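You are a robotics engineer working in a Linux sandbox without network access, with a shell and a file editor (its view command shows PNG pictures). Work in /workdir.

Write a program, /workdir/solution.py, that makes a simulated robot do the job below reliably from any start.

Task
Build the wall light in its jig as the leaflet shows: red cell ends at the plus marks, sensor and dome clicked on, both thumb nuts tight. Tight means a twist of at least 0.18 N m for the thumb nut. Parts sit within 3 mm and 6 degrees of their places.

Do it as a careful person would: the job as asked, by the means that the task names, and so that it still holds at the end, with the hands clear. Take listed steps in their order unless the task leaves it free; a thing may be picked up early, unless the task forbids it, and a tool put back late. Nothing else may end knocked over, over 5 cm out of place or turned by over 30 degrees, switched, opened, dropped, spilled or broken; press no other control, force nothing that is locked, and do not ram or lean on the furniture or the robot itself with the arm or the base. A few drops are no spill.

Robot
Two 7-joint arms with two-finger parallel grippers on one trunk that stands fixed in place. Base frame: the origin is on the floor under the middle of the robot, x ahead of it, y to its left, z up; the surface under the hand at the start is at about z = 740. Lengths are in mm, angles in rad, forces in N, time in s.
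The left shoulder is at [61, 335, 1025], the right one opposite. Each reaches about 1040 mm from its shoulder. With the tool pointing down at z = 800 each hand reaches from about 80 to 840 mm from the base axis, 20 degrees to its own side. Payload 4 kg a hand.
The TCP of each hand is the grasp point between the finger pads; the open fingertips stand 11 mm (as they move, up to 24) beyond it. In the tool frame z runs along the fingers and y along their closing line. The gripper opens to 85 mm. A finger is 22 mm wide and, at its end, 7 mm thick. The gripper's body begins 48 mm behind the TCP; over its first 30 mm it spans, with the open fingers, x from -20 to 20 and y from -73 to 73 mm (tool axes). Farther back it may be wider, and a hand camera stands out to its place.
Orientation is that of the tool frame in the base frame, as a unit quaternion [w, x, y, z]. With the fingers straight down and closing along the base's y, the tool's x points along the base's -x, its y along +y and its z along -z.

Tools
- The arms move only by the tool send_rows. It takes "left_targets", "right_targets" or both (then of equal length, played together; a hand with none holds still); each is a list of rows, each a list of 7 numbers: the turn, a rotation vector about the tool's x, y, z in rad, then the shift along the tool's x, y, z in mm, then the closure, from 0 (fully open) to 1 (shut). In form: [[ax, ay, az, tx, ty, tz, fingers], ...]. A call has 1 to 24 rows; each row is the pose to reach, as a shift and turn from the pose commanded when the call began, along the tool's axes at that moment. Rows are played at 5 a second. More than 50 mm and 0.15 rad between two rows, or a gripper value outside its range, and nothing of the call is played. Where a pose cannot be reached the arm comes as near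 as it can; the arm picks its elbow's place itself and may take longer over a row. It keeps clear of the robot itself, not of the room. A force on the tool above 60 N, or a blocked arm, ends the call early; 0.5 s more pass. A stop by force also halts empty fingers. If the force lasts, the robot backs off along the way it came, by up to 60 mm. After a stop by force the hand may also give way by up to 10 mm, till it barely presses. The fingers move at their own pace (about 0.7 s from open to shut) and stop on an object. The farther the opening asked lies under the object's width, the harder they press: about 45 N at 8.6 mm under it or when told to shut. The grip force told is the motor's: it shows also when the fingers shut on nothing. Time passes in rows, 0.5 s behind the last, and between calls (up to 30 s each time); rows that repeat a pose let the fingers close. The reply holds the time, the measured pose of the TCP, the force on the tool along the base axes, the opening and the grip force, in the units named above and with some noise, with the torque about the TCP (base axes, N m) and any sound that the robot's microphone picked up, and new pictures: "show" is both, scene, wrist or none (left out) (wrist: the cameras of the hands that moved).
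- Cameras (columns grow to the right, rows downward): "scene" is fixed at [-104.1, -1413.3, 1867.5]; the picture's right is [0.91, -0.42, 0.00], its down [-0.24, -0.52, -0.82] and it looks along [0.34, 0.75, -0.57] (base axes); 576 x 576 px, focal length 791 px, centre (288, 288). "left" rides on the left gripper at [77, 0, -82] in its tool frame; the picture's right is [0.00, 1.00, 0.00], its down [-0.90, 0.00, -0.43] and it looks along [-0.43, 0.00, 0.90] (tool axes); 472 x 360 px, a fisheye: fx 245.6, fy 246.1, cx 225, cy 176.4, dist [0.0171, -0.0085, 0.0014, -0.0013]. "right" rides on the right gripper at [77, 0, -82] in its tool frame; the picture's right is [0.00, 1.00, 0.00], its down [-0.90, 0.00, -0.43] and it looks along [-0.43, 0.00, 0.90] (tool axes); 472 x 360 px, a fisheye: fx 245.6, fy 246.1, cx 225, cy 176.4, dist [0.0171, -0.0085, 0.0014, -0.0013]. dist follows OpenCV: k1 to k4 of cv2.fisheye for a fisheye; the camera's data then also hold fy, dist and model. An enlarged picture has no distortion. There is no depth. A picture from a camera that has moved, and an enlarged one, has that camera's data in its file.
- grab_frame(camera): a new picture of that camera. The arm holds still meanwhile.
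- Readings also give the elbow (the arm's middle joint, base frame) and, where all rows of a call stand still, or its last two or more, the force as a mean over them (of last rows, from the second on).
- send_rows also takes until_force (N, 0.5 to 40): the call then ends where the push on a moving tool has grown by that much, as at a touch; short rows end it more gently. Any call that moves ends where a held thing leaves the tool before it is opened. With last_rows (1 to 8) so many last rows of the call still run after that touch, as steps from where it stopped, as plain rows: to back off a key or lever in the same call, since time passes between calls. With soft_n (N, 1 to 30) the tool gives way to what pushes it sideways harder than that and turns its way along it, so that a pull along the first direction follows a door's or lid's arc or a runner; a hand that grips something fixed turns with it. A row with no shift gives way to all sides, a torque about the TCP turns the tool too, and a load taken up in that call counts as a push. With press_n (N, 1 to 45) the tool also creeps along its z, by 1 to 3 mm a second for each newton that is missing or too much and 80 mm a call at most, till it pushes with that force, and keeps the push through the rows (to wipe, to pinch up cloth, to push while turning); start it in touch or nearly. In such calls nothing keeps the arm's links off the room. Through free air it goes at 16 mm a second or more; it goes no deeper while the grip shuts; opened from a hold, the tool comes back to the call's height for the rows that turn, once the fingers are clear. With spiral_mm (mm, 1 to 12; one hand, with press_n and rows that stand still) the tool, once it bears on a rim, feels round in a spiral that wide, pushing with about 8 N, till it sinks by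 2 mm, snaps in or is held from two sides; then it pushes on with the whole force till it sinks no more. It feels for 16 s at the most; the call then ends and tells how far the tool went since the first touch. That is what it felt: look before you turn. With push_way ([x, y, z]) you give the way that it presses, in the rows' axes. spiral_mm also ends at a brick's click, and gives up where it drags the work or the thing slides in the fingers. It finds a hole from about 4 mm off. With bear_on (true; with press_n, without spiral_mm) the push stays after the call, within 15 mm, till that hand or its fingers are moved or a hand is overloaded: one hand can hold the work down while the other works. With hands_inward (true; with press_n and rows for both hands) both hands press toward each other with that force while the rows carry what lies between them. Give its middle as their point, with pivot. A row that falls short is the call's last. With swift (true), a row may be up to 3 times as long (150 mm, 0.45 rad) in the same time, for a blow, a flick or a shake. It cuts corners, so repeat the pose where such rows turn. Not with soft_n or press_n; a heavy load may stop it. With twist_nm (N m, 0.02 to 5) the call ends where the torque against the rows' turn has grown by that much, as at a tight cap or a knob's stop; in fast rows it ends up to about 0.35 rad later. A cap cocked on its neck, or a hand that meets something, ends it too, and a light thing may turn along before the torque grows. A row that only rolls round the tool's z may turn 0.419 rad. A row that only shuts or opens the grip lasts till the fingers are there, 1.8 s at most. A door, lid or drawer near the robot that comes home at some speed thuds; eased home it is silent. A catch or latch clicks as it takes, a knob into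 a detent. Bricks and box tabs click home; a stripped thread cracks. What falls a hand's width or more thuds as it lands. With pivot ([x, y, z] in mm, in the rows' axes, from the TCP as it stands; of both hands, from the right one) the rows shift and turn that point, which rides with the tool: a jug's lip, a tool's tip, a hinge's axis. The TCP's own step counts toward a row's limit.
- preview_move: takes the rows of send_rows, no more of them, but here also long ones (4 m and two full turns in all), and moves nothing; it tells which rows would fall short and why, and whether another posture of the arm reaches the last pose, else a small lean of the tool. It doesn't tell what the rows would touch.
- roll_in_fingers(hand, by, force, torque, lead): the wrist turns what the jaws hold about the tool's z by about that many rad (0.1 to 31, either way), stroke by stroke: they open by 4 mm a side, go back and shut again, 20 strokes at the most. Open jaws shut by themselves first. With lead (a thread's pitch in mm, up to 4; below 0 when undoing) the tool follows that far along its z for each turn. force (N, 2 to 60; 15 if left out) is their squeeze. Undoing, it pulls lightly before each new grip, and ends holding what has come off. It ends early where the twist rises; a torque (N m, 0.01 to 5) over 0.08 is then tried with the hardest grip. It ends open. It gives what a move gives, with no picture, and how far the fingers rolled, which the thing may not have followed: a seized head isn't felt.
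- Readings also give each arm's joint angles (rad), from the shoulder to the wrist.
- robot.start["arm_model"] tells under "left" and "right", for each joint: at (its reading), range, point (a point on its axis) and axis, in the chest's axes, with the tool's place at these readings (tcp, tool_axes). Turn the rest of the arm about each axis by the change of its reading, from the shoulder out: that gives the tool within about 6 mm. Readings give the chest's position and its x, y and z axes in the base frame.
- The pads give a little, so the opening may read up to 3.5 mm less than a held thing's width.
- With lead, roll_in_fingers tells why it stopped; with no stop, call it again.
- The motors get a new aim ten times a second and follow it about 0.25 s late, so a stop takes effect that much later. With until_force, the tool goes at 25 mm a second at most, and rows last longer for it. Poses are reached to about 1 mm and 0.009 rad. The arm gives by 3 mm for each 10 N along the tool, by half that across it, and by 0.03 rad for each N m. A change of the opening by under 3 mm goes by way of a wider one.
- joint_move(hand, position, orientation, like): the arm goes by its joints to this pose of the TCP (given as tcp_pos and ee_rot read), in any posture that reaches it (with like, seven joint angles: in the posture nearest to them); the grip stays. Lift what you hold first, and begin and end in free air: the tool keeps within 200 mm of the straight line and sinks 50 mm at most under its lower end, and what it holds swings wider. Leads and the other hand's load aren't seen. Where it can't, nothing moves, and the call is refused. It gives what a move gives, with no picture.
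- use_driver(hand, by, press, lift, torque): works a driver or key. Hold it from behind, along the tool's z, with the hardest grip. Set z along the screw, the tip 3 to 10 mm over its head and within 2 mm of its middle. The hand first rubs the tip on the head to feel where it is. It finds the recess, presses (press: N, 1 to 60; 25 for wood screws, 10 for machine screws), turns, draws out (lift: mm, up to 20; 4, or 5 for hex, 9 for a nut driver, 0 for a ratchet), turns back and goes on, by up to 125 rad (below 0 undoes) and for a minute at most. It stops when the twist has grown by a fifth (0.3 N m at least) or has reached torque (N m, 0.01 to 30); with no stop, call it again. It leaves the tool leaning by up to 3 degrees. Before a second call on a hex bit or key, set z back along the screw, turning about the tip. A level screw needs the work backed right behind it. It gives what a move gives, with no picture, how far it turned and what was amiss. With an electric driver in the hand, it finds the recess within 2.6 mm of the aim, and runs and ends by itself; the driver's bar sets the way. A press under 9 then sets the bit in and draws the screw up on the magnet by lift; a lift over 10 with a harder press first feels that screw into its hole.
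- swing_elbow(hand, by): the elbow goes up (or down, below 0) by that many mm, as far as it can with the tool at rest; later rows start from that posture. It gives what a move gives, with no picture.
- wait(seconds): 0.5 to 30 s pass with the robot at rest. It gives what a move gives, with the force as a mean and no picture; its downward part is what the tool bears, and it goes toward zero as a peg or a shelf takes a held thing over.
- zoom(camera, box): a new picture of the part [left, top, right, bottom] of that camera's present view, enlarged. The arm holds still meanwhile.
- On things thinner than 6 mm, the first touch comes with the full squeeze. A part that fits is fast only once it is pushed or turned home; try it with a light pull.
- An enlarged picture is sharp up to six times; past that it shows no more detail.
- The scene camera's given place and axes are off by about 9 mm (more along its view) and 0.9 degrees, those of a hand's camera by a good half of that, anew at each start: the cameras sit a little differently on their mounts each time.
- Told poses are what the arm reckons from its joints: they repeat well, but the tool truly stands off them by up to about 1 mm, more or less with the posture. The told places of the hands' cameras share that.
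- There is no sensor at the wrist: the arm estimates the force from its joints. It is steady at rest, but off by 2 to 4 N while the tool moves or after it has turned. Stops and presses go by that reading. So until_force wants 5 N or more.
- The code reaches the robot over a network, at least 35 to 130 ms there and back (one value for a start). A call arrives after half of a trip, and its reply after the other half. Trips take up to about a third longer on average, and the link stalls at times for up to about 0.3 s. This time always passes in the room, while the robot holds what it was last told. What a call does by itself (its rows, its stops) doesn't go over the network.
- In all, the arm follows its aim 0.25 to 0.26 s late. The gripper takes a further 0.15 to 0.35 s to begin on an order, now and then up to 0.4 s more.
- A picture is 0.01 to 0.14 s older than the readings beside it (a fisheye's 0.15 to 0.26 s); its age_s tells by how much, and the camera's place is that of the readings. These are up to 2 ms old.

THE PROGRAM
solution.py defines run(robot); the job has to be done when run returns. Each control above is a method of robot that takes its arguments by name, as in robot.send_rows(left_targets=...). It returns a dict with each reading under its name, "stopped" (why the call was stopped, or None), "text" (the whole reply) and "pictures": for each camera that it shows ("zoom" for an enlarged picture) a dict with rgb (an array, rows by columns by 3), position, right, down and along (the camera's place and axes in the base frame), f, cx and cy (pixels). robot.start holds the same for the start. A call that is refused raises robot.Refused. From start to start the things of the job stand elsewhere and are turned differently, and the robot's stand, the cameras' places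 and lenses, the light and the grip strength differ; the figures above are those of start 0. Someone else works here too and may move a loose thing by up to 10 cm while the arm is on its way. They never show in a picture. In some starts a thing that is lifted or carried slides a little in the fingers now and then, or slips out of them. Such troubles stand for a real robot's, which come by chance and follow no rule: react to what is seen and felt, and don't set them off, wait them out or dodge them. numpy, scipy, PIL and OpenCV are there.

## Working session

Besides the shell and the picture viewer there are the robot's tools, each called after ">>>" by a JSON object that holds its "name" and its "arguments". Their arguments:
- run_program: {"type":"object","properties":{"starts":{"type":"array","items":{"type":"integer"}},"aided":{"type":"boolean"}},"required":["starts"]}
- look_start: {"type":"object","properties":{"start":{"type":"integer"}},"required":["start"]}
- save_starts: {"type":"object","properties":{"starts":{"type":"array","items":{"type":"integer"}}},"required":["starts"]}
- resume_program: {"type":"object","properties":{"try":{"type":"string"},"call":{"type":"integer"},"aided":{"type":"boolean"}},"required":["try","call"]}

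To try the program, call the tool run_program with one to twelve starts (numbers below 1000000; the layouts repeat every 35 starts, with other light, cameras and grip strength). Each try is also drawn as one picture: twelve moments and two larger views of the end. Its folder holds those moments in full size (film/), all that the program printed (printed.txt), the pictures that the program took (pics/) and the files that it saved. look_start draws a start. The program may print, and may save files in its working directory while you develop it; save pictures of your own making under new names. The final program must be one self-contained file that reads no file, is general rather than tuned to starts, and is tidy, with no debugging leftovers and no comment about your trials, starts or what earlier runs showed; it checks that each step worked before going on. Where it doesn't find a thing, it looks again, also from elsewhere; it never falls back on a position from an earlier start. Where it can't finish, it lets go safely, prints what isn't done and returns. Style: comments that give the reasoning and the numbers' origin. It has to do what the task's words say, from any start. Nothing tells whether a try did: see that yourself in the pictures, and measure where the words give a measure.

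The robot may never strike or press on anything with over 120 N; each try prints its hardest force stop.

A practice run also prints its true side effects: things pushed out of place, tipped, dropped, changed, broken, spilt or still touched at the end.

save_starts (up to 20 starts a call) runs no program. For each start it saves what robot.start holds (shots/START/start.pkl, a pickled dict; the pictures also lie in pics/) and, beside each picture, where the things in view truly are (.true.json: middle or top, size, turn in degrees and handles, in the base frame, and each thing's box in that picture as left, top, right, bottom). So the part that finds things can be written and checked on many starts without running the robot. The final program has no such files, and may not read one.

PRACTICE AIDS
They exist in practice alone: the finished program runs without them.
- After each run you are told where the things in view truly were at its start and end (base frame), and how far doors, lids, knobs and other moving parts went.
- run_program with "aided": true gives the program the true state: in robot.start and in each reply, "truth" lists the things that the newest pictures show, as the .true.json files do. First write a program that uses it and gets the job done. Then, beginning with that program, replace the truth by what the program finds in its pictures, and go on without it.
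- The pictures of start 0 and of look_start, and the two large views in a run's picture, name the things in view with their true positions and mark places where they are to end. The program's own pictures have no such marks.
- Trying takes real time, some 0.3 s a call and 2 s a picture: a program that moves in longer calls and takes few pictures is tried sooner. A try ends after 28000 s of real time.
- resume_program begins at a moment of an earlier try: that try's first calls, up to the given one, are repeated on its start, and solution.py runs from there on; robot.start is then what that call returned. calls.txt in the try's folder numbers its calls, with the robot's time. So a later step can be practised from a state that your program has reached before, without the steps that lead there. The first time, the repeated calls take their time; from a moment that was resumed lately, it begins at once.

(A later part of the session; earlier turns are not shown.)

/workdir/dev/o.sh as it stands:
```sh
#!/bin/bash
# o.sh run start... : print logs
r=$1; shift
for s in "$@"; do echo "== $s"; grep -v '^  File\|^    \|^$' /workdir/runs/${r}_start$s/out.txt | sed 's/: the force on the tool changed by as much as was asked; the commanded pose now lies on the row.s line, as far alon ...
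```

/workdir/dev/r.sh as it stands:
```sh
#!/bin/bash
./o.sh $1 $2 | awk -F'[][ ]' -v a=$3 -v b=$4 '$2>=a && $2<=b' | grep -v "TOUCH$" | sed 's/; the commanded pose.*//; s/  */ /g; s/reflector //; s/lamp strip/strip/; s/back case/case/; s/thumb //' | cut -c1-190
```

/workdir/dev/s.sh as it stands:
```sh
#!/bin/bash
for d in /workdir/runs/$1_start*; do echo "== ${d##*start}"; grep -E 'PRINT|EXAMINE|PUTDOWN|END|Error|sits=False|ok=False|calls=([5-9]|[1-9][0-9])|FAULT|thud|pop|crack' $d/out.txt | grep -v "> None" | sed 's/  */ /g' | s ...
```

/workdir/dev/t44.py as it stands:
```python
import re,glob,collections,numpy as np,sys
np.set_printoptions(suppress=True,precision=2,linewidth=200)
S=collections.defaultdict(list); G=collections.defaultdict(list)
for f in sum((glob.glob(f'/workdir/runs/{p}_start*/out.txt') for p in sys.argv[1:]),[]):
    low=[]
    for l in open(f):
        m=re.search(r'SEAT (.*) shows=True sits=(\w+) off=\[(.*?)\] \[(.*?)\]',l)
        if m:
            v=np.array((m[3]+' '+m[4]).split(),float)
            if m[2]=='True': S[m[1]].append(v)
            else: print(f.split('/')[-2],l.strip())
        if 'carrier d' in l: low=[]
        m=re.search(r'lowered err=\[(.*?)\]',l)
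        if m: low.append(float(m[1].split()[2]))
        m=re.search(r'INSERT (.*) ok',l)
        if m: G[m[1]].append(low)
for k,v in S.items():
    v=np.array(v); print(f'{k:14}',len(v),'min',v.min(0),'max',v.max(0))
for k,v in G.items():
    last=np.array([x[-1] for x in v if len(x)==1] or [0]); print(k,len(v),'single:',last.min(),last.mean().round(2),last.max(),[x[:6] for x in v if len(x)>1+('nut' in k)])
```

>>> {"name": "run_program", "arguments": {"starts": [124,125,126,127,128,129,130,131,132,133,134,135]}}

```text
start 124: the program ran to its end; ended at 882 s after 290 calls; force stops 0; side effects: none; picture: runs/052_start124/film.png
truly, at the start (base frame, mm): back case middle [694.0, 248.0, 771.0], turned -87.0 degrees; light hood middle [696.0, -73.0, 761.0], turned -88.0 degrees; lamp strip middle [765.0, 190.0, 755.0], turned -90.0 degrees; lithium cell middle [664.0, 536.0, 749.0], turned 6.0 degrees; lithium cell middle [699.0, 455.0, 749.0], turned -151.0 degrees; lithium cell middle [625.0, 344.0, 751.0], turned -22.0 degrees; driver board middle [849.0, 473.0, 749.0], turned 177.0 degrees; reflector cup middle [507.0, -291.0, 748.0], turned 56.0 degrees; reflector cup middle [558.0, -122.0, 748.0], turned -115.0 degrees; reflector cup middle [686.0, -392.0, 748.0], turned 103.0 degrees; reflector cup middle [341.0, -85.0, 748.0], turned -131.0 degrees; reflector cup middle [886.0, -188.0, 748.0], turned -165.0 degrees; reflector cup middle [561.0, -360.0, 748.0], turned -40.0 degrees; triple lens middle [593.0, -219.0, 745.0], turned 99.0 degrees; triple lens middle [802.0, -169.0, 745.0], turned -108.0 degrees; sensor block middle [486.0, 293.0, 749.0], turned 38.0 degrees
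truly, at the end (base frame, mm): back case middle [583.0, 91.0, 777.0], turned -90.0 degrees; light hood middle [583.0, 91.0, 779.0], turned -90.0 degrees; lamp strip middle [582.0, 91.0, 774.0], turned -90.0 degrees; lithium cell middle [582.0, 173.0, 759.0], turned -90.0 degrees; lithium cell middle [582.0, 104.0, 759.0], turned -90.0 degrees; lithium cell middle [583.0, 35.0, 759.0], turned -90.0 degrees; driver board middle [582.0, -14.0, 759.0], turned 90.0 degrees; triple lens middle [582.0, 156.0, 786.0], turned 91.0 degrees; triple lens middle [582.0, 26.0, 786.0], turned -90.0 degrees; sensor block middle [582.0, 91.0, 782.0], turned 0.0 degrees; sensor dome middle [583.0, 91.0, 805.0], turned 134.0 degrees; thumb nut middle [583.0, -36.0, 803.0], turned 90.0 degrees; thumb nut middle [582.0, 218.0, 803.0], turned -21.0 degrees; lower shell middle [563.0, -591.0, 751.0], turned -90.0 degrees; plug block middle [643.0, -520.0, 750.0], turned -90.0 degrees; torch battery middle [648.0, -590.0, 752.0], turned -90.0 degrees

start 125: the program ran to its end; ended at 851 s after 282 calls; force stops 0; side effects: none; picture: runs/052_start125/film.png
truly, at the start (base frame, mm): back case middle [644.0, 221.0, 771.0], turned -88.0 degrees; light hood middle [633.0, -115.0, 761.0], turned -91.0 degrees; lamp strip middle [715.0, 140.0, 755.0], turned -90.0 degrees; lithium cell middle [622.0, 447.0, 749.0], turned -60.0 degrees; lithium cell middle [508.0, 314.0, 753.0], turned 0.0 degrees; lithium cell middle [517.0, 221.0, 749.0], turned 166.0 degrees; driver board middle [715.0, 424.0, 749.0], turned -7.0 degrees; reflector cup middle [364.0, -259.0, 748.0], turned 161.0 degrees; reflector cup middle [455.0, -279.0, 748.0], turned 91.0 degrees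; reflector cup middle [395.0, -140.0, 748.0], turned -173.0 degrees; reflector cup middle [587.0, -443.0, 748.0], turned 161.0 degrees; reflector cup middle [429.0, 8.0, 748.0], turned 141.0 degrees; reflector cup middle [356.0, -192.0, 748.0], turned -78.0 degrees; triple lens middle [847.0, -250.0, 745.0], turned 64.0 degrees; triple lens middle [470.0, -208.0, 745.0], turned 10.0 degrees; sensor block middle [387.0, 348.0, 749.0], turned -152.0 degrees
truly, at the end (base frame, mm): back case middle [533.0, 40.0, 777.0], turned -90.0 degrees; light hood middle [533.0, 40.0, 779.0], turned -90.0 degrees; lamp strip middle [533.0, 40.0, 774.0], turned -90.0 degrees; lithium cell middle [532.0, 54.0, 759.0], turned -90.0 degrees; lithium cell middle [532.0, 123.0, 759.0], turned -90.0 degrees; reflector cup middle [533.0, -25.0, 781.0], turned 121.0 degrees; reflector cup middle [533.0, 74.0, 781.0], turned 81.0 degrees; triple lens middle [534.0, 105.0, 786.0], turned 90.0 degrees; triple lens middle [534.0, -25.0, 786.0], turned 90.0 degrees; thumb nut middle [532.0, 167.0, 803.0], turned -10.0 degrees; thumb nut middle [533.0, -87.0, 803.0], turned 123.0 degrees; lower shell middle [513.0, -641.0, 751.0], turned -90.0 degrees; plug block middle [593.0, -570.0, 750.0], turned -90.0 degrees; torch battery middle [598.0, -640.0, 752.0], turned -90.0 degrees

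start 126: the program ran to its end; ended at 842 s after 280 calls; force stops 0; side effects: none; picture: runs/052_start126/film.png
truly, at the start (base frame, mm): back case middle [635.0, 282.0, 771.0], turned -94.0 degrees; light hood middle [630.0, -65.0, 761.0], turned -89.0 degrees; lamp strip middle [715.0, 190.0, 755.0], turned -90.0 degrees; lithium cell middle [387.0, 374.0, 749.0], turned -51.0 degrees; lithium cell middle [550.0, 286.0, 749.0], turned -126.0 degrees; lithium cell middle [400.0, 138.0, 749.0], turned -69.0 degrees; driver board middle [754.0, 381.0, 749.0], turned 125.0 degrees; reflector cup middle [692.0, -282.0, 748.0], turned -168.0 degrees; reflector cup middle [400.0, -77.0, 748.0], turned 107.0 degrees; reflector cup middle [471.0, -140.0, 748.0], turned -60.0 degrees; reflector cup middle [342.0, 55.0, 748.0], turned -5.0 degrees; reflector cup middle [432.0, -233.0, 748.0], turned -42.0 degrees; reflector cup middle [619.0, -396.0, 748.0], turned 152.0 degrees; triple lens middle [711.0, -14.0, 745.0], turned -119.0 degrees; triple lens middle [803.0, -165.0, 745.0], turned -19.0 degrees; sensor block middle [336.0, 295.0, 749.0], turned 107.0 degrees
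truly, at the end (base frame, mm): back case middle [533.0, 90.0, 777.0], turned -90.0 degrees; light hood middle [533.0, 90.0, 779.0], turned -90.0 degrees; lamp strip middle [533.0, 90.0, 774.0], turned -90.0 degrees; lithium cell middle [533.0, 35.0, 759.0], turned -90.0 degrees; lithium cell middle [533.0, 173.0, 759.0], turned -90.0 degrees; lithium cell middle [533.0, 104.0, 759.0], turned -90.0 degrees; triple lens middle [533.0, 154.0, 786.0], turned -90.0 degrees; sensor block middle [533.0, 90.0, 782.0], turned 90.0 degrees; thumb nut middle [533.0, 217.0, 803.0], turned -34.0 degrees; lower shell middle [513.0, -591.0, 751.0], turned -90.0 degrees; plug block middle [593.0, -520.0, 750.0], turned -90.0 degrees; torch battery middle [598.0, -590.0, 752.0], turned -90.0 degrees

start 127: the program ran to its end; ended at 830 s after 279 calls; force stops 0; side effects: none; picture: runs/052_start127/film.png
truly, at the start (base frame, mm): back case middle [639.0, 186.0, 771.0], turned -90.0 degrees; light hood middle [609.0, -136.0, 761.0], turned 89.0 degrees; lamp strip middle [715.0, 140.0, 755.0], turned -90.0 degrees; lithium cell middle [550.0, 422.0, 749.0], turned -24.0 degrees; lithium cell middle [508.0, 314.0, 753.0], turned 0.0 degrees; lithium cell middle [283.0, 228.0, 749.0], turned -73.0 degrees; driver board middle [671.0, 449.0, 749.0], turned 24.0 degrees; reflector cup middle [429.0, 21.0, 748.0], turned 71.0 degrees; reflector cup middle [478.0, -289.0, 748.0], turned -43.0 degrees; reflector cup middle [364.0, -48.0, 748.0], turned -58.0 degrees; reflector cup middle [401.0, -115.0, 748.0], turned -40.0 degrees; reflector cup middle [540.0, -184.0, 748.0], turned 105.0 degrees; reflector cup middle [736.0, -349.0, 748.0],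 turned -172.0 degrees; triple lens middle [690.0, -154.0, 745.0], turned -70.0 degrees; triple lens middle [551.0, -456.0, 745.0], turned 162.0 degrees; sensor block middle [583.0, 274.0, 749.0], turned 74.0 degrees
truly, at the end (base frame, mm): back case middle [532.0, 40.0, 777.0], turned -90.0 degrees; light hood middle [533.0, 41.0, 779.0], turned 90.0 degrees; triple lens middle [533.0, 106.0, 786.0], turned -90.0 degrees; triple lens middle [533.0, -23.0, 786.0], turned 90.0 degrees; sensor dome middle [533.0, 41.0, 805.0], turned -64.0 degrees; thumb nut middle [532.0, 167.0, 803.0], turned 57.0 degrees; thumb nut middle [532.0, -87.0, 803.0], turned -100.0 degrees; plug block middle [593.0, -570.0, 750.0], turned -90.0 degrees; lower shell middle [513.0, -641.0, 751.0], turned -90.0 degrees; torch battery middle [598.0, -640.0, 752.0], turned -90.0 degrees

start 128: the program ran to its end; ended at 937 s after 317 calls; force stops 0; side effects: none; picture: runs/052_start128/film.png
truly, at the start (base frame, mm): back case middle [642.0, 281.0, 771.0], turned -92.0 degrees; light hood middle [631.0, -20.0, 761.0], turned -91.0 degrees; lamp strip middle [715.0, 240.0, 755.0], turned -90.0 degrees; lithium cell middle [503.0, 504.0, 752.0], turned -75.0 degrees; lithium cell middle [458.0, 384.0, 752.0], turned -164.0 degrees; lithium cell middle [330.0, 199.0, 749.0], turned 165.0 degrees; driver board middle [574.0, 329.0, 749.0], turned -155.0 degrees; reflector cup middle [426.0, 141.0, 748.0], turned -103.0 degrees; reflector cup middle [665.0, -213.0, 748.0], turned -112.0 degrees; reflector cup middle [566.0, -175.0, 748.0], turned -162.0 degrees; reflector cup middle [475.0, -70.0, 748.0], turned -179.0 degrees; reflector cup middle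 [462.0, -217.0, 748.0], turned -91.0 degrees; reflector cup middle [316.0, -117.0, 748.0], turned 57.0 degrees; triple lens middle [412.0, -17.0, 745.0], turned -103.0 degrees; triple lens middle [818.0, -161.0, 745.0], turned 92.0 degrees; sensor block middle [362.0, 449.0, 749.0], turned -66.0 degrees
truly, at the end (base frame, mm): back case middle [533.0, 140.0, 777.0], turned -90.0 degrees; light hood middle [534.0, 141.0, 779.0], turned -90.0 degrees; lamp strip middle [534.0, 141.0, 774.0], turned -90.0 degrees; reflector cup middle [534.0, 45.0, 781.0], turned -49.0 degrees; triple lens middle [533.0, 77.0, 786.0], turned -90.0 degrees; triple lens middle [534.0, 206.0, 786.0], turned 90.0 degrees; sensor dome middle [534.0, 141.0, 805.0], turned 170.0 degrees; thumb nut middle [534.0, 13.0, 803.0], turned 100.0 degrees; thumb nut middle [533.0, 267.0, 803.0], turned 3.0 degrees; lower shell middle [513.0, -541.0, 751.0], turned -90.0 degrees; plug block middle [593.0, -470.0, 750.0], turned -90.0 degrees; torch battery middle [598.0, -540.0, 752.0], turned -90.0 degrees; lamp board middle [653.0, -720.0, 758.0], turned -90.0 degrees

start 129: the program ran to its end; ended at 887 s after 320 calls; force stops 0; side effects: none; picture: runs/052_start129/film.png
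truly, at the start (base frame, mm): back case middle [637.0, 134.0, 771.0], turned -86.0 degrees; light hood middle [627.0, -189.0, 761.0], turned -88.0 degrees; lamp strip middle [715.0, 40.0, 755.0], turned -90.0 degrees; lithium cell middle [508.0, 262.0, 753.0], turned 0.0 degrees; lithium cell middle [349.0, 224.0, 749.0], turned 82.0 degrees; lithium cell middle [440.0, 33.0, 749.0], turned -115.0 degrees; driver board middle [624.0, 361.0, 749.0], turned -52.0 degrees; reflector cup middle [393.0, -404.0, 748.0], turned 90.0 degrees; reflector cup middle [439.0, -54.0, 748.0], turned -70.0 degrees; reflector cup middle [421.0, -220.0, 748.0], turned -13.0 degrees; reflector cup middle [453.0, -358.0, 748.0], turned 178.0 degrees; reflector cup middle [651.0, -471.0, 748.0], turned -79.0 degrees; reflector cup middle [422.0, -160.0, 748.0], turned 52.0 degrees; triple lens middle [704.0, -250.0, 745.0], turned -93.0 degrees; triple lens middle [807.0, -357.0, 745.0], turned -131.0 degrees; sensor block middle [427.0, 277.0, 749.0], turned -99.0 degrees
truly, at the end (base frame, mm): back case middle [533.0, -60.0, 777.0], turned -90.0 degrees; light hood middle [533.0, -60.0, 779.0], turned -90.0 degrees; lamp strip middle [533.0, -59.0, 774.0], turned -90.0 degrees; lithium cell middle [533.0, -46.0, 759.0], turned -90.0 degrees; lithium cell middle [534.0, 23.0, 759.0], turned -90.0 degrees; lithium cell middle [533.0, -115.0, 759.0], turned -90.0 degrees; reflector cup middle [534.0, -26.0, 781.0], turned -70.0 degrees; reflector cup middle [534.0, 5.0, 781.0], turned -13.0 degrees; reflector cup middle [533.0, -124.0, 781.0], turned -49.0 degrees; reflector cup middle [533.0, -155.0, 781.0], turned 82.0 degrees; triple lens middle [533.0, -124.0, 786.0],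 turned -91.0 degrees; triple lens middle [534.0, 5.0, 786.0], turned -90.0 degrees; sensor dome middle [533.0, -60.0, 805.0], turned 41.0 degrees; thumb nut middle [534.0, 67.0, 803.0], turned -38.0 degrees; thumb nut middle [532.0, -187.0, 803.0], turned 51.0 degrees; plug block middle [593.0, -670.0, 750.0], turned -90.0 degrees

start 130: the program ran to its end; ended at 825 s after 269 calls; force stops 0; side effects: none; picture: runs/052_start130/film.png
truly, at the start (base frame, mm): back case middle [635.0, 169.0, 771.0], turned -94.0 degrees; light hood middle [636.0, -155.0, 761.0], turned -90.0 degrees; lamp strip middle [715.0, 90.0, 755.0], turned -90.0 degrees; lithium cell middle [455.0, 355.0, 751.0], turned 130.0 degrees; lithium cell middle [508.0, 264.0, 753.0], turned 0.0 degrees; lithium cell middle [362.0, 234.0, 749.0], turned -45.0 degrees; driver board middle [403.0, 113.0, 749.0], turned 145.0 degrees; reflector cup middle [349.0, -423.0, 748.0], turned -38.0 degrees; reflector cup middle [516.0, -408.0, 748.0], turned 108.0 degrees; reflector cup middle [413.0, -54.0, 748.0], turned -147.0 degrees; reflector cup middle [467.0, -52.0, 748.0], turned -169.0 degrees; reflector cup middle [373.0, -156.0, 748.0], turned 92.0 degrees; reflector cup middle [451.0, -208.0, 748.0], turned -140.0 degrees; triple lens middle [710.0, -175.0, 745.0], turned -76.0 degrees; triple lens middle [533.0, -329.0, 745.0], turned -176.0 degrees; sensor block middle [388.0, 291.0, 749.0], turned 180.0 degrees
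truly, at the end (base frame, mm): back case middle [533.0, -10.0, 777.0], turned -90.0 degrees; light hood middle [533.0, -10.0, 779.0], turned -90.0 degrees; lamp strip middle [533.0, -10.0, 774.0], turned -90.0 degrees; lithium cell middle [532.0, -66.0, 759.0], turned -90.0 degrees; lithium cell middle [533.0, 3.0, 759.0], turned -90.0 degrees; lithium cell middle [533.0, 73.0, 759.0], turned -90.0 degrees; driver board middle [533.0, -115.0, 759.0], turned 90.0 degrees; reflector cup middle [533.0, -74.0, 781.0], turned -95.0 degrees; triple lens middle [534.0, 55.0, 786.0], turned -90.0 degrees; triple lens middle [534.0, -74.0, 786.0], turned -90.0 degrees; sensor block middle [533.0, -10.0, 782.0], turned 180.0 degrees; sensor dome middle [533.0, -10.0, 805.0], turned 106.0 degrees; thumb nut middle [534.0, 117.0, 803.0], turned 146.0 degrees; thumb nut middle [532.0, -137.0, 803.0], turned 158.0 degrees; plug block middle [593.0, -620.0, 750.0], turned -90.0 degrees; lower shell middle [513.0, -691.0, 751.0], turned -90.0 degrees

start 131: the program ran to its end; ended at 939 s after 331 calls; force stops 0; side effects: none; picture: runs/052_start131/film.png
truly, at the start (base frame, mm): back case middle [677.0, 307.0, 771.0], turned -82.0 degrees; light hood middle [693.0, -31.0, 761.0], turned -93.0 degrees; lamp strip middle [765.0, 240.0, 755.0], turned -90.0 degrees; lithium cell middle [619.0, 540.0, 749.0], turned 12.0 degrees; lithium cell middle [558.0, 414.0, 753.0], turned 0.0 degrees; lithium cell middle [558.0, 366.0, 753.0], turned 0.0 degrees; driver board middle [862.0, 423.0, 749.0], turned -98.0 degrees; reflector cup middle [447.0, 19.0, 748.0], turned 39.0 degrees; reflector cup middle [710.0, -297.0, 748.0], turned -151.0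 degrees; reflector cup middle [624.0, -121.0, 748.0], turned 24.0 degrees; reflector cup middle [404.0, -38.0, 748.0], turned 107.0 degrees; reflector cup middle [347.0, -75.0, 748.0], turned 51.0 degrees; reflector cup middle [787.0, -109.0, 748.0], turned -165.0 degrees; triple lens middle [784.0, 37.0, 745.0], turned -81.0 degrees; triple lens middle [764.0, -300.0, 745.0], turned 91.0 degrees; sensor block middle [700.0, 638.0, 749.0], turned -56.0 degrees
truly, at the end (base frame, mm): back case middle [582.0, 141.0, 777.0], turned -90.0 degrees; light hood middle [583.0, 141.0, 779.0], turned -90.0 degrees; triple lens middle [583.0, 76.0, 786.0], turned -90.0 degrees; triple lens middle [583.0, 206.0, 786.0], turned 90.0 degrees; sensor dome middle [583.0, 141.0, 805.0], turned 60.0 degrees; thumb nut middle [583.0, 14.0, 803.0], turned 139.0 degrees; thumb nut middle [582.0, 268.0, 803.0], turned 132.0 degrees; lower shell middle [563.0, -541.0, 751.0], turned -90.0 degrees; plug block middle [643.0, -470.0, 750.0], turned -90.0 degrees; torch battery middle [648.0, -540.0, 752.0], turned -90.0 degrees; lamp board middle [703.0, -719.0, 758.0], turned -90.0 degrees

start 132: the program ran to its end; ended at 1119 s after 448 calls; force stops 0; side effects: none; picture: runs/052_start132/film.png
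truly, at the start (base frame, mm): back case middle [633.0, 216.0, 771.0], turned -92.0 degrees; light hood middle [635.0, -134.0, 761.0], turned -90.0 degrees; lamp strip middle [715.0, 140.0, 755.0], turned -90.0 degrees; lithium cell middle [364.0, 417.0, 749.0], turned 153.0 degrees; lithium cell middle [508.0, 314.0, 753.0], turned 0.0 degrees; lithium cell middle [508.0, 266.0, 753.0], turned 0.0 degrees; driver board middle [553.0, 502.0, 749.0], turned 104.0 degrees; reflector cup middle [366.0, -83.0, 748.0], turned 176.0 degrees; reflector cup middle [432.0, -100.0, 748.0], turned -2.0 degrees; reflector cup middle [689.0, -434.0, 748.0], turned -131.0 degrees; reflector cup middle [455.0, -184.0, 748.0], turned -54.0 degrees; reflector cup middle [745.0, -88.0, 748.0], turned 92.0 degrees; reflector cup middle [530.0, -207.0, 748.0], turned -134.0 degrees; triple lens middle [438.0, 88.0, 745.0], turned 174.0 degrees; triple lens middle [819.0, -278.0, 745.0], turned 77.0 degrees; sensor block middle [710.0, 361.0, 749.0], turned 26.0 degrees
truly, at the end (base frame, mm): back case middle [533.0, 40.0, 777.0], turned -90.0 degrees; light hood middle [532.0, 40.0, 779.0], turned -90.0 degrees; lamp strip middle [533.0, 40.0, 774.0], turned -90.0 degrees; reflector cup middle [533.0, 105.0, 781.0], turned 175.0 degrees; reflector cup middle [533.0, 6.0, 781.0], turned -17.0 degrees; reflector cup middle [533.0, -56.0, 781.0], turned -132.0 degrees; reflector cup middle [533.0, 74.0, 781.0], turned -57.0 degrees; reflector cup middle [533.0, 136.0, 781.0], turned 137.0 degrees; reflector cup middle [533.0, -25.0, 781.0], turned -157.0 degrees; triple lens middle [533.0, -25.0, 786.0], turned 90.0 degrees; triple lens middle [533.0, 104.0, 786.0], turned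 90.0 degrees; sensor block middle [533.0, 40.0, 782.0], turned 0.0 degrees; sensor dome middle [532.0, 40.0, 805.0], turned -67.0 degrees; thumb nut middle [533.0, 167.0, 803.0], turned 75.0 degrees; thumb nut middle [533.0, -87.0, 803.0], turned -126.0 degrees; plug block middle [593.0, -570.0, 750.0], turned -90.0 degrees

start 133: the program ran to its end; ended at 877 s after 297 calls; force stops 0; side effects: none; picture: runs/052_start133/film.png
truly, at the start (base frame, mm): back case middle [677.0, 139.0, 771.0], turned -90.0 degrees; light hood middle [684.0, -170.0, 761.0], turned -91.0 degrees; lamp strip middle [765.0, 90.0, 755.0], turned -90.0 degrees; lithium cell middle [451.0, 339.0, 749.0], turned -15.0 degrees; lithium cell middle [389.0, 254.0, 749.0], turned -159.0 degrees; lithium cell middle [375.0, 114.0, 749.0], turned 123.0 degrees; driver board middle [606.0, 408.0, 749.0], turned -104.0 degrees; reflector cup middle [589.0, -277.0, 748.0], turned -155.0 degrees; reflector cup middle [737.0, -352.0, 748.0], turned -156.0 degrees; reflector cup middle [506.0, -107.0, 748.0], turned 23.0 degrees; reflector cup middle [571.0, -444.0, 748.0], turned -117.0 degrees; reflector cup middle [452.0, -282.0, 748.0], turned 114.0 degrees; reflector cup middle [393.0, -138.0, 748.0], turned -109.0 degrees; triple lens middle [484.0, 1.0, 745.0], turned -59.0 degrees; triple lens middle [634.0, -366.0, 745.0], turned 8.0 degrees; sensor block middle [742.0, 410.0, 749.0], turned 175.0 degrees
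truly, at the end (base frame, mm): back case middle [583.0, -9.0, 777.0], turned -90.0 degrees; light hood middle [583.0, -9.0, 779.0], turned -90.0 degrees; lamp strip middle [583.0, -9.0, 774.0], turned -90.0 degrees; lithium cell middle [583.0, -65.0, 759.0], turned -90.0 degrees; lithium cell middle [583.0, 73.0, 759.0], turned -90.0 degrees; lithium cell middle [583.0, 4.0, 759.0], turned -90.0 degrees; reflector cup middle [583.0, 25.0, 781.0], turned -157.0 degrees; reflector cup middle [583.0, 56.0, 781.0], turned -23.0 degrees; reflector cup middle [583.0, 87.0, 781.0], turned -107.0 degrees; triple lens middle [582.0, -73.0, 786.0], turned -89.0 degrees; triple lens middle [584.0, 56.0, 786.0], turned 89.0 degrees; sensor dome middle [583.0, -9.0, 805.0], turned 139.0 degrees; thumb nut middle [584.0, 118.0, 803.0], turned 120.0 degrees; thumb nut middle [583.0, -136.0, 803.0], turned -22.0 degrees; lower shell middle [563.0, -691.0, 751.0], turned -90.0 degrees; plug block middle [643.0, -620.0, 750.0], turned -90.0 degrees

start 134: the program ran to its end; ended at 1038 s after 384 calls; force stops 0; side effects: none; picture: runs/052_start134/film.png
truly, at the start (base frame, mm): back case middle [700.0, 256.0, 771.0], turned -90.0 degrees; light hood middle [678.0, -96.0, 761.0], turned -90.0 degrees; lamp strip middle [765.0, 190.0, 755.0], turned -90.0 degrees; lithium cell middle [612.0, 433.0, 749.0], turned 88.0 degrees; lithium cell middle [558.0, 364.0, 753.0], turned 0.0 degrees; lithium cell middle [558.0, 316.0, 753.0], turned 0.0 degrees; driver board middle [441.0, 512.0, 749.0], turned -94.0 degrees; reflector cup middle [485.0, -284.0, 748.0], turned 53.0 degrees; reflector cup middle [492.0, 128.0, 748.0], turned 108.0 degrees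; reflector cup middle [566.0, -112.0, 748.0], turned 94.0 degrees; reflector cup middle [475.0, -229.0, 748.0], turned -119.0 degrees; reflector cup middle [423.0, 61.0, 748.0], turned -111.0 degrees; reflector cup middle [368.0, -10.0, 748.0], turned 41.0 degrees; triple lens middle [767.0, -10.0, 745.0], turned -83.0 degrees; triple lens middle [379.0, -184.0, 745.0], turned -148.0 degrees; sensor block middle [640.0, 309.0, 749.0], turned -9.0 degrees
truly, at the end (base frame, mm): back case middle [583.0, 90.0, 777.0], turned -90.0 degrees; light hood middle [583.0, 89.0, 779.0], turned -90.0 degrees; triple lens middle [583.0, 154.0, 786.0], turned -90.0 degrees; triple lens middle [583.0, 24.0, 786.0], turned -90.0 degrees; sensor dome middle [583.0, 89.0, 805.0], turned -22.0 degrees; thumb nut middle [583.0, -37.0, 803.0], turned -120.0 degrees; thumb nut middle [582.0, 217.0, 803.0], turned 167.0 degrees; lower shell middle [563.0, -591.0, 751.0], turned -90.0 degrees; plug block middle [643.0, -520.0, 750.0], turned -90.0 degrees; torch battery middle [648.0, -590.0, 752.0], turned -90.0 degrees

start 135: the program ran to its end; ended at 832 s after 283 calls; force stops 0; side effects: none; picture: runs/052_start135/film.png
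truly, at the start (base frame, mm): back case middle [646.0, 214.0, 771.0], turned -90.0 degrees; light hood middle [624.0, -102.0, 761.0], turned -89.0 degrees; lamp strip middle [715.0, 140.0, 755.0], turned -90.0 degrees; lithium cell middle [457.0, 428.0, 749.0], turned -141.0 degrees; lithium cell middle [393.0, 304.0, 749.0], turned 30.0 degrees; lithium cell middle [434.0, 143.0, 749.0], turned -40.0 degrees; driver board middle [670.0, 457.0, 749.0], turned -114.0 degrees; reflector cup middle [372.0, -313.0, 748.0], turned 115.0 degrees; reflector cup middle [411.0, -97.0, 748.0], turned -112.0 degrees; reflector cup middle [441.0, -332.0, 748.0], turned 32.0 degrees; reflector cup middle [569.0, -318.0, 748.0], turned 41.0 degrees; reflector cup middle [320.0, -148.0, 748.0], turned -78.0 degrees; reflector cup middle [469.0, -219.0, 748.0], turned -81.0 degrees; triple lens middle [435.0, 41.0, 745.0], turned 83.0 degrees; triple lens middle [820.0, -268.0, 745.0], turned 54.0 degrees; sensor block middle [794.0, 403.0, 749.0], turned -123.0 degrees
truly, at the end (base frame, mm): back case middle [533.0, 40.0, 777.0], turned -90.0 degrees; light hood middle [533.0, 40.0, 779.0], turned -90.0 degrees; lamp strip middle [533.0, 40.0, 774.0], turned -90.0 degrees; lithium cell middle [533.0, 53.0, 759.0], turned -90.0 degrees; lithium cell middle [533.0, 122.0, 759.0], turned -90.0 degrees; lithium cell middle [533.0, -15.0, 759.0], turned -90.0 degrees; driver board middle [533.0, -64.0, 759.0], turned -90.0 degrees; triple lens middle [534.0, 105.0, 786.0], turned 89.0 degrees; triple lens middle [533.0, -24.0, 786.0], turned 90.0 degrees; sensor dome middle [533.0, 40.0, 805.0], turned 53.0 degrees; thumb nut middle [534.0, 167.0, 803.0], turned -127.0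 degrees; thumb nut middle [532.0, -87.0, 803.0], turned -113.0 degrees; plug block middle [593.0, -570.0, 750.0], turned -90.0 degrees; lower shell middle [513.0, -641.0, 751.0], turned -90.0 degrees; torch battery middle [598.0, -640.0, 752.0], turned -90.0 degrees
```

```bash
cd /workdir/dev; ./s.sh 052; python t44.py 052 2>&1 | tail -40
```

```text
== 124
[238 410] PUTDOWN [470. 0. 740.]
[265 642] PUTDOWN [470. 0. 740.]
[288 876] PRINT The wall light is built.
[290 882] END real 1546 cpu 39
== 125
[37 73] PRINT Trying again: the fingers closed to 10 mm where the cell was.
[45 86] EXAMINE#0 v23 cell [684. 508. 749.] -> [683.8 508.6 749.1] tilt=0 m=1.21 cpu=3
[280 843] PRINT The wall light is built.
[282 851] END real 1574 cpu 47
== 126
[36 69] PRINT Trying again: the fingers closed to 10 mm where the cell was.
[44 80] EXAMINE#0 v23 cell [462. 197. 749.] -> [463.1 197.8 749.1] tilt=0 m=1.13 cpu=3
[279 839] PRINT The wall light is built.
[280 842] END real 1483 cpu 42
== 127
[253 607] PRINT Trying again: the thumb nut left the fingers on the way.
[261 617] EXAMINE#0 v94 thumb nut [582. 341. 748.] -> [583.1 337.7 747.5] tilt=0 m=0.80 cpu=3
[278 828] PRINT The wall light is built.
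[279 830] END real 1508 cpu 38
== 128
[98 168] INSERT lamp strip ok=True calls=12
[119 203] PRINT Trying again: the reflector cup left the fingers on the way.
[127 214] EXAMINE#0 v47 reflector cup [435. 126. 748.] -> [435.9 126.4 748. ] tilt=0 m=1.04 cpu=3
[200 347] PRINT Trying again: the reflector cup left the fingers on the way.
[210 364] EXAMINE#1 v72 reflector cup [ 563. -174. 748.] -> [ 562.5 -173.9 748. ] tilt=0 m=0.97 cpu=2
[316 934] PRINT The wall light is built.
[317 937] END real 1592 cpu 48
== 129
[55 103] PRINT Trying again: the cell left the fingers on the way.
[63 114] EXAMINE#0 v28 cell [601. 21. 748.] -> [600.4 20.8 749.1] tilt=0 m=1.21 cpu=3
[235 387] SEAT lens shows=True sits=False off=[ 0.91 2.86 -0.28] [ -5 -15 -2]
[266 438] INSERT hood ok=True calls=6
[318 880] PRINT The wall light is built.
[320 887] END real 1616 cpu 44
== 130
[85 149] INSERT lamp strip ok=True calls=6
[267 822] PRINT The wall light is built.
[269 825] END real 1507 cpu 36
== 131
[25 48] PUTDOWN [460. 110. 740.]
[180 309] PRINT Trying again: the reflector cup left the fingers on the way.
[188 320] EXAMINE#0 v68 reflector cup [ 746. -178. 748.] -> [ 745.8 -178.4 748. ] tilt=0 m=1.31 cpu=2
[267 456] PUTDOWN [470. 0. 740.]
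[268 459] PRINT Trying again: the thumb nut left the fingers on the way.
[276 468] EXAMINE#1 v97 thumb nut [ 536. -187. 748.] -> [ 536.8 -188.2 747.5] tilt=0 m=0.94 cpu=3
[299 702] PUTDOWN [470. 0. 740.]
[300 705] PRINT Trying again: the thumb nut left the fingers on the way.
[313 722] EXAMINE#2 v106 thumb nut [710. 454. 748.] -> [709.3 453.7 747.5] tilt=0 m=0.93 cpu=3
[330 935] PRINT The wall light is built.
[331 939] END real 1681 cpu 51
== 132
[40 74] PRINT Trying again: the cell left the fingers on the way.
[48 85] EXAMINE#0 v24 cell [510. 268. 749.] -> [510.7 267.2 753. ] tilt=1 m=1.16 cpu=3
[113 196] PRINT Trying again: the sensor left the fingers on the way.
[126 212] EXAMINE#1 v48 sensor [710. 360. 749.] -> [710.2 360.9 748.7] tilt=0 m=1.34 cpu=7
[132 230] PRINT Trying again: the sensor left the fingers on the way.
[140 240] EXAMINE#2 v53 sensor [671. 192. 749.] -> [671.2 193.9 748.7] tilt=0 m=1.67 cpu=7
[155 272] PRINT Trying again: the reflector cup is not where it was seen.
[165 284] EXAMINE#3 v61 reflector cup [ 477. -272. 748.] -> [ 476.2 -273.5 748. ] tilt=0 m=1.12 cpu=2
[245 419] PRINT Trying again: the lens left the fingers on the way.
[253 429] EXAMINE#4 v90 lens [448. -5. 748.] -> [447.6 -5.4 745.2] tilt=0 m=1.24 cpu=14
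[293 500] INSERT lens ok=True calls=6
[296 503] SEAT lens shows=True sits=False off=[-1.09 2.77 -0.49] [ 1 -1 -1]
[358 601] INSERT dome ok=False calls=26
[385 639] INSERT dome ok=False calls=25
[385 639] PRINT Trying again: the dome does not go into its seat.
[385 639] PUTDOWN [420. 0. 740.]
[397 656] EXAMINE#5 v126 dome [418. 2. 749.] -> [418.5 0.1 749.4] tilt=0 m=0.85 cpu=3
[446 1115] PRINT The wall light is built.
[448 1119] END real 1956 cpu 88
== 133
[158 278] PRINT Trying again: the reflector cup left the fingers on the way.
[166 288] EXAMINE#0 v62 reflector cup [413. -66. 748.] -> [414.5 -61.9 748. ] tilt=0 m=1.30 cpu=3
[272 646] PUTDOWN [470. 0. 740.]
[295 870] PRINT The wall light is built.
[297 877] END real 1616 cpu 40
== 134
[247 415] PUTDOWN [470. 0. 740.]
[271 650] PRINT Trying again: the thumb nut is not where it was seen.
[315 721] EXAMINE#1 v104 thumb nut [246. 121. 748.] -> [232.6 104. 751.2] tilt=113 m=0.54 cpu=3
[318 736] PRINT Trying again: the thumb nut is not where it was seen.
[352 788] EXAMINE#2 v114 thumb nut [843. 244. 748.] -> [849.6 246.5 747.5] tilt=0 m=0.74 cpu=2
[358 800] PUTDOWN [470. 0. 740.]
[382 1034] PRINT The wall light is built.
[384 1038] END real 1746 cpu 53
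== 135
[155 266] PRINT Trying again: the fingers closed to 18 mm where the reflector cup was.
[163 276] EXAMINE#0 v61 reflector cup [ 393. -125. 748.] -> [ 393.9 -125.8 748. ] tilt=0 m=1.43 cpu=2
[281 827] PRINT The wall light is built.
[283 832] END real 1557 cpu 41
052_start132 [296 503] SEAT lens shows=True sits=False off=[-1.09  2.77 -0.49] [ 1 -1 -1]
052_start129 [235 387] SEAT lens shows=True sits=False off=[ 0.91  2.86 -0.28] [ -5 -15  -2]
back case      12 min [-0.4  -0.38 -0.05 -5.   -5.   -2.  ] max [0.7  0.46 0.96 2.   7.   4.  ]
driver board   14 min [ -0.76  -0.43  -0.99 -10.   -15.   -12.  ] max [ 0.95  0.54  0.08  7.    4.   10.  ]
cell           37 min [-0.74 -0.48 -0.13  0.   -8.   -7.  ] max [0.76 0.53 0.24 0.   5.   6.  ]
lamp strip     12 min [-1.2  -0.46 -0.39 -3.   -3.   -3.  ] max [0.94 0.55 0.2  2.   8.   2.  ]
sensor         12 min [ -0.3   -0.11   0.16  -7.   -31.   -11.  ] max [ 0.44  0.14  1.3   2.   12.    6.  ]
reflector cup  78 min [-0.97 -0.52 -0.9  -6.   -3.    0.  ] max [1.44 0.75 0.97 3.   8.   0.  ]
lens           24 min [ -1.46  -2.16  -0.88  -6.   -21.    -7.  ] max [ 1.25  1.34  0.84  7.   20.   14.  ]
hood           12 min [-1.38 -1.   -0.4  -6.   -5.   -7.  ] max [1.22 0.58 0.23 4.   5.   4.  ]
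dome           12 min [ -0.09  -0.11  -0.08  -8.   -12.     0.  ] max [0.85 0.49 0.89 2.   3.   0.  ]
thumb nut      24 min [-1.03 -0.63 -0.57 -8.   -9.    0.  ] max [0.76 0.7  0.74 9.   7.   0.  ]
back case 12 single: -0.1 0.17 0.5 []
driver board 12 single: -0.3 0.09 0.5 []
cell 36 single: -1.3 0.4 1.5 []
lamp strip 12 single: -0.8 0.06 0.4 [[11.4, 11.4, 11.2, 11.3, 11.2, 0.1], [18.5, 0.1], [10.4, -0.2], [21.6, 20.5, -0.1]]
sensor 12 single: 0.2 0.48 0.9 []
reflector cup 72 single: -0.4 0.3 0.8 []
lens 26 single: -0.7 0.37 1.1 [[2.5, 2.4, 2.5], [2.0, 1.9]]
hood 12 single: -0.1 0.21 0.4 [[12.5, 9.2, -0.0]]
dome 14 single: -2.0 -0.67 0.7 [[-0.0, -0.2, -0.2, -0.3, -0.0, -0.2], [2.1, 2.0, 1.9, 2.0, 2.0, 1.8]]
thumb nut 24 single: 0 0.0 0 [[4.6, 4.5, -0.5, -0.8]]
```

```bash
cd /workdir/dev; ./r.sh 052 132 280 402 | cut -c1-150 | grep -v "^\[3[4-5][0-9] .*lowered" | grep -v "^\[37[0-9] .*lowered"
```

```text
[280 481] PICK lens [ 818. -278. 745.] tilt=0 right cost=10.7 open=51 lean=[ -6. -11. 0.] yaw=76
[281 481] fit#88 v102 lens m=0.86 d=[-0.23 -0.71 -0.5 ] [0 0 2] z=739.5
[282 484] lowered err=[-0.1 -0. -0.2] [1 1 2] F=[ 0.7 -0.4 0.8]
[284 486] fit#89 v103 lens m=0.84 d=[ 0.18 0.01 -0.19] [ 0 0 -8] z=739.8
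[284 486] gripped w=33.3 dheld=[ 0.37 -0.04 -0.16] [ -1 1 -10] F=[ 0.8 -0.2 1.8]
[287 492] fit#90 v104 lens m=0.77 d=[-0.1 -0.1 -0.24] [ 0 1 -17] z=807.5
[287 492] fit#91 v104 lens m=0.73 d=[-0.67 -0.32 -2.91] [-26 38 -13] z=804.9
[287 492] hold d=[ 0.01 -0.08 0. ] [ 0 1 -17]
[287 492] reg v105 err=[ 1.1 1. -0.4] -4 m=0.54
[287 492] carrier d=[-0.12 0.06 0. ] [0 0 2] m=0.71
[289 496] lowered err=[0.3 0.3 2.5] [-2 1 -4] F=[ 0.4 -2.3 0.2]
[291 498] lowered err=[0.3 0.5 2.4] [-2 1 -4] F=[-0.5 1.4 2.1]
[293 500] lowered err=[0.6 0.8 2.5] [-2 1 -4] F=[ 1.7 -0.8 0.7]
[293 500] INSERT lens ok=True calls=6
[296 503] reg v106 err=[1. 1. 0.1] -2 m=0.55
[296 503] carrier d=[0.53 0.06 0. ] [0 0 0] m=0.73
[296 503] fit#92 v106 lens m=0.65 d=[-0.57 2.82 -0.49] [ 1 -1 0] z=779.9
[296 503] SEAT lens shows=True sits=False off=[-1.09 2.77 -0.49] [ 1 -1 -1]
[296 503] STEP 14 lens
[298 513] PICK lens [529. 103. 785.] tilt=0 left cost=8.4 open=51 lean=[ 3. -0. 0.] yaw=-90
[299 513] fit#93 v107 lens m=0.64 d=[-1.01 3.22 1.1 ] [ 0 -1 -1] z=781.0
[300 516] lowered err=[-0.3 -0.4 0.4] [-1 1 3] F=[-0.1 0.5 -0.6]
[302 518] fit#94 v108 lens m=0.72 d=[ 0.87 -0.03 0.51] [ 0 -1 1] z=780.4
[302 518] gripped w=32.6 dheld=[ 0.08 0.04 -0.48] [ 1 0 -2] F=[ 0. 0.4 -0.7]
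[305 521] fit#95 v109 lens m=0.84 d=[0.34 0.02 0.39] [0 1 0] z=808.8
[305 521] fit#96 v109 lens m=0.84 d=[0.35 0.01 0.41] [-2 1 0] z=808.8
[305 521] hold d=[ 0.03 0.03 -0. ] [0 1 0]
[305 521] reg v110 err=[ 0.5 0.5 -0.4] 2 m=0.47
[305 521] carrier d=[-0.09 -0.08 0. ] [ 0 0 -1] m=0.60
[307 525] lowered err=[ 0. -0.1 -0.7] [ 0 -2 -3] F=[-1.4 -1.2 4.3]
[307 525] INSERT lens ok=True calls=2
[310 528] reg v111 err=[0.2 1. 0. ] 1 m=0.59
[310 528] carrier d=[-0.7 0.02 0. ] [0 0 0] m=0.65
[310 528] fit#97 v111 lens m=0.68 d=[1.23 0.87 0.1 ] [ 1 -11 0] z=780.5
[310 528] SEAT lens shows=True sits=True off=[0.53 0.89 0.1 ] [ 1 -11 -1]
[310 528] STEP 15 hood
[312 534] PICK hood [ 635. -135. 760.] tilt=0 right cost=1.2 open=72 lean=[-0. -0. 0.] yaw=89
[313 534] fit#98 v112 hood m=0.77 d=[ 0.38 -0.44 -0.12] [0 0 2] z=739.9
[314 534] fit#99 v112 hood m=0.77 d=[-0.25 -0.22 0.27] [ 0 -1 0] z=739.8
[315 538] lowered err=[-0.1 0.3 -0. ] [ 0 4 -3] F=[0.4 0.5 0.7]
[317 539] fit#100 v114 hood m=0.67 d=[ 0.32 0.08 -0.05] [-2 -2 1] z=739.9
[317 539] gripped w=54.1 dheld=[ 0.17 -0. -0.17] [-4 -3 3] F=[-0.1 0.4 1.4]
[320 542] fit#101 v115 hood m=0.68 d=[-0.02 -0. -0.1 ] [0 0 0] z=827.8
[320 542] fit#102 v115 hood m=0.68 d=[-0.02 -0.13 -0.12] [-4 -1 0] z=827.8
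[320 542] hold d=[ 0.05 -0. 0. ] [0 0 0]
[320 542] reg v116 err=[ 1.3 1.4 -0.7] -1 m=0.47
[320 542] carrier d=[ 0.27 -0.09 0. ] [0 0 0] m=0.58
[322 548] lowered err=[1. 0.3 0.3] [3 1 1] F=[-0.4 -0.8 3.3]
[322 548] INSERT hood ok=True calls=2
[325 551] reg v117 err=[1. 1.2 0.2] -0 m=0.69
[325 551] carrier d=[0. 0. 0.] [0 0 0] m=0.00
[325 551] fit#103 v117 hood m=0.71 d=[ 1.22 -1. 0.05] [4 1 0] z=757.9
[325 551] SEAT hood shows=True sits=True off=[ 1.22 -1. 0.05] [4 1 0]
[325 551] STEP 16 dome
[326 555] PICK dome [ 641. -356. 749.] tilt=0 right cost=1.8 open=44 lean=[-0. -0. 0.] yaw=90
[327 555] fit#104 v118 dome m=0.83 d=[-0.18 -0.89 -0.1 ] [0 0 0] z=739.9
[328 558] lowered err=[ 1.3 0.5 -0.9] [1 2 1] F=[-0.1 -0.2 1.8]
[330 560] fit#105 v119 dome m=0.35 d=[-1.69 -0.05 0.39] [1 0 0] z=740.4
[330 560] gripped w=26.5 dheld=[-2.44 -0.09 0.92] [-1 1 -1] F=[ 0.8 -1.3 0.5]
[332 566] fit#106 v120 dome m=0.44 d=[ 0.11 -0.06 0.15] [0 0 0] z=818.3
[332 566] fit#107 v120 dome m=0.53 d=[0.81 0.12 1.47] [32 6 0] z=819.7
[332 566] hold d=[ 0.01 -0.06 0. ] [0 0 0]
[332 566] reg v120 err=[ 1.4 0.7 -0.3] -0 m=0.64
[332 566] carrier d=[-0.09 0.02 -0.05] [-4 -1 0] m=0.62
[334 570] lowered err=[ 0.4 -0.8 -0. ] [ 0 -5 0] F=[0.1 1.5 1.6]
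[335 571] lowered err=[ 0.5 -0.7 -0.2] [ 0 -5 0] F=[-4.9 -4.7 17.2]
[337 574] lowered err=[ 0.5 -0.3 -0.2] [ 0 -5 0] F=[ 0.5 -0.8 8.7]
[338 575] lowered err=[ 0.6 -0.3 -0.3] [ 0 -5 0] F=[-4.1 -4.6 15.9]
[358 601] fit#108 v121 dome m=0.47 d=[0.36 0.04 0.71] [0 0 0] z=816.7
[358 601] fit#109 v121 dome m=0.58 d=[0.97 0.15 1.51] [29 -7 0] z=817.5
[358 601] hold d=[-0.15 0.04 0. ] [0 0 0]
[358 601] INSERT dome ok=False calls=26
[360 603] fit#110 v122 dome m=0.39 d=[0.36 0.02 0.47] [0 0 0] z=819.4
[360 603] fit#111 v122 dome m=0.55 d=[1.06 0.13 1.58] [30 1 0] z=820.5
[360 603] hold d=[1.06 0.13 1.58] [30 1 0]
[360 603] reg v122 err=[0.7 1.5 0.2] -1 m=0.57
[360 603] carrier d=[-0.05 0.03 0. ] [0 0 0] m=0.62
[362 606] lowered err=[ 0.3 -0.4 2.1] [0 2 0] F=[-0.8 -0.7 2.1]
[364 609] lowered err=[ 0.7 -0.2 2. ] [0 2 0] F=[1.3 0.7 2.2]
[365 611] lowered err=[ 0.7 -0.1 1.9] [1 6 0] F=[-1.5 -1. 0.9]
[367 613] lowered err=[0.9 0.1 2. ] [1 6 0] F=[-0.5 -0.1 2. ]
[368 616] lowered err=[1.2 0.4 2. ] [3 5 0] F=[-0.2 0.4 0.5]
[380 633] lowered err=[0.3 0.7 1.9] [3 5 0] F=[ 2.4 -1.1 3.6]
[382 636] lowered err=[2.4 1.3 2. ] [1 0 0] F=[-2.8 0.1 1.8]
[383 638] lowered err=[1.3 0.7 2. ] [4 0 0] F=[ 2.2 -1.1 0.7]
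[385 639] fit#112 v123 dome m=0.51 d=[0.4 0.01 0.44] [0 0 0] z=815.8
[385 639] fit#113 v123 dome m=0.46 d=[-0.69 0.16 -1.04] [-5 41 0] z=814.3
[385 639] hold d=[ 0.09 -0.01 -0. ] [0 0 0]
[385 639] INSERT dome ok=False calls=25
[385 639] PRINT Trying again: the dome does not go into its seat.
[385 639] PUTDOWN [420. 0. 740.]
[387 644] lowered err=[0.5 0.9 1.5] [4 0 3] F=[ 0.4 -1.5 1.1]
[397 656] EXAMINE#5 v126 dome [418. 2. 749.] -> [418.5 0.1 749.4] tilt=0 m=0.85 cpu=3
[397 656] STEP 16 dome
[397 656] STEP 16 dome
[400 666] PICK dome [418. 0. 749.] tilt=0 left cost=2.0 open=44 lean=[-0. -0. 0.] yaw=-13
[401 666] fit#114 v127 dome m=0.83 d=[-0.56 1.09 -0.65] [0 0 0] z=739.3
[402 670] lowered err=[-0.7 -0.1 0.1] [-2 2 1] F=[0. 0.9 1.3]
```

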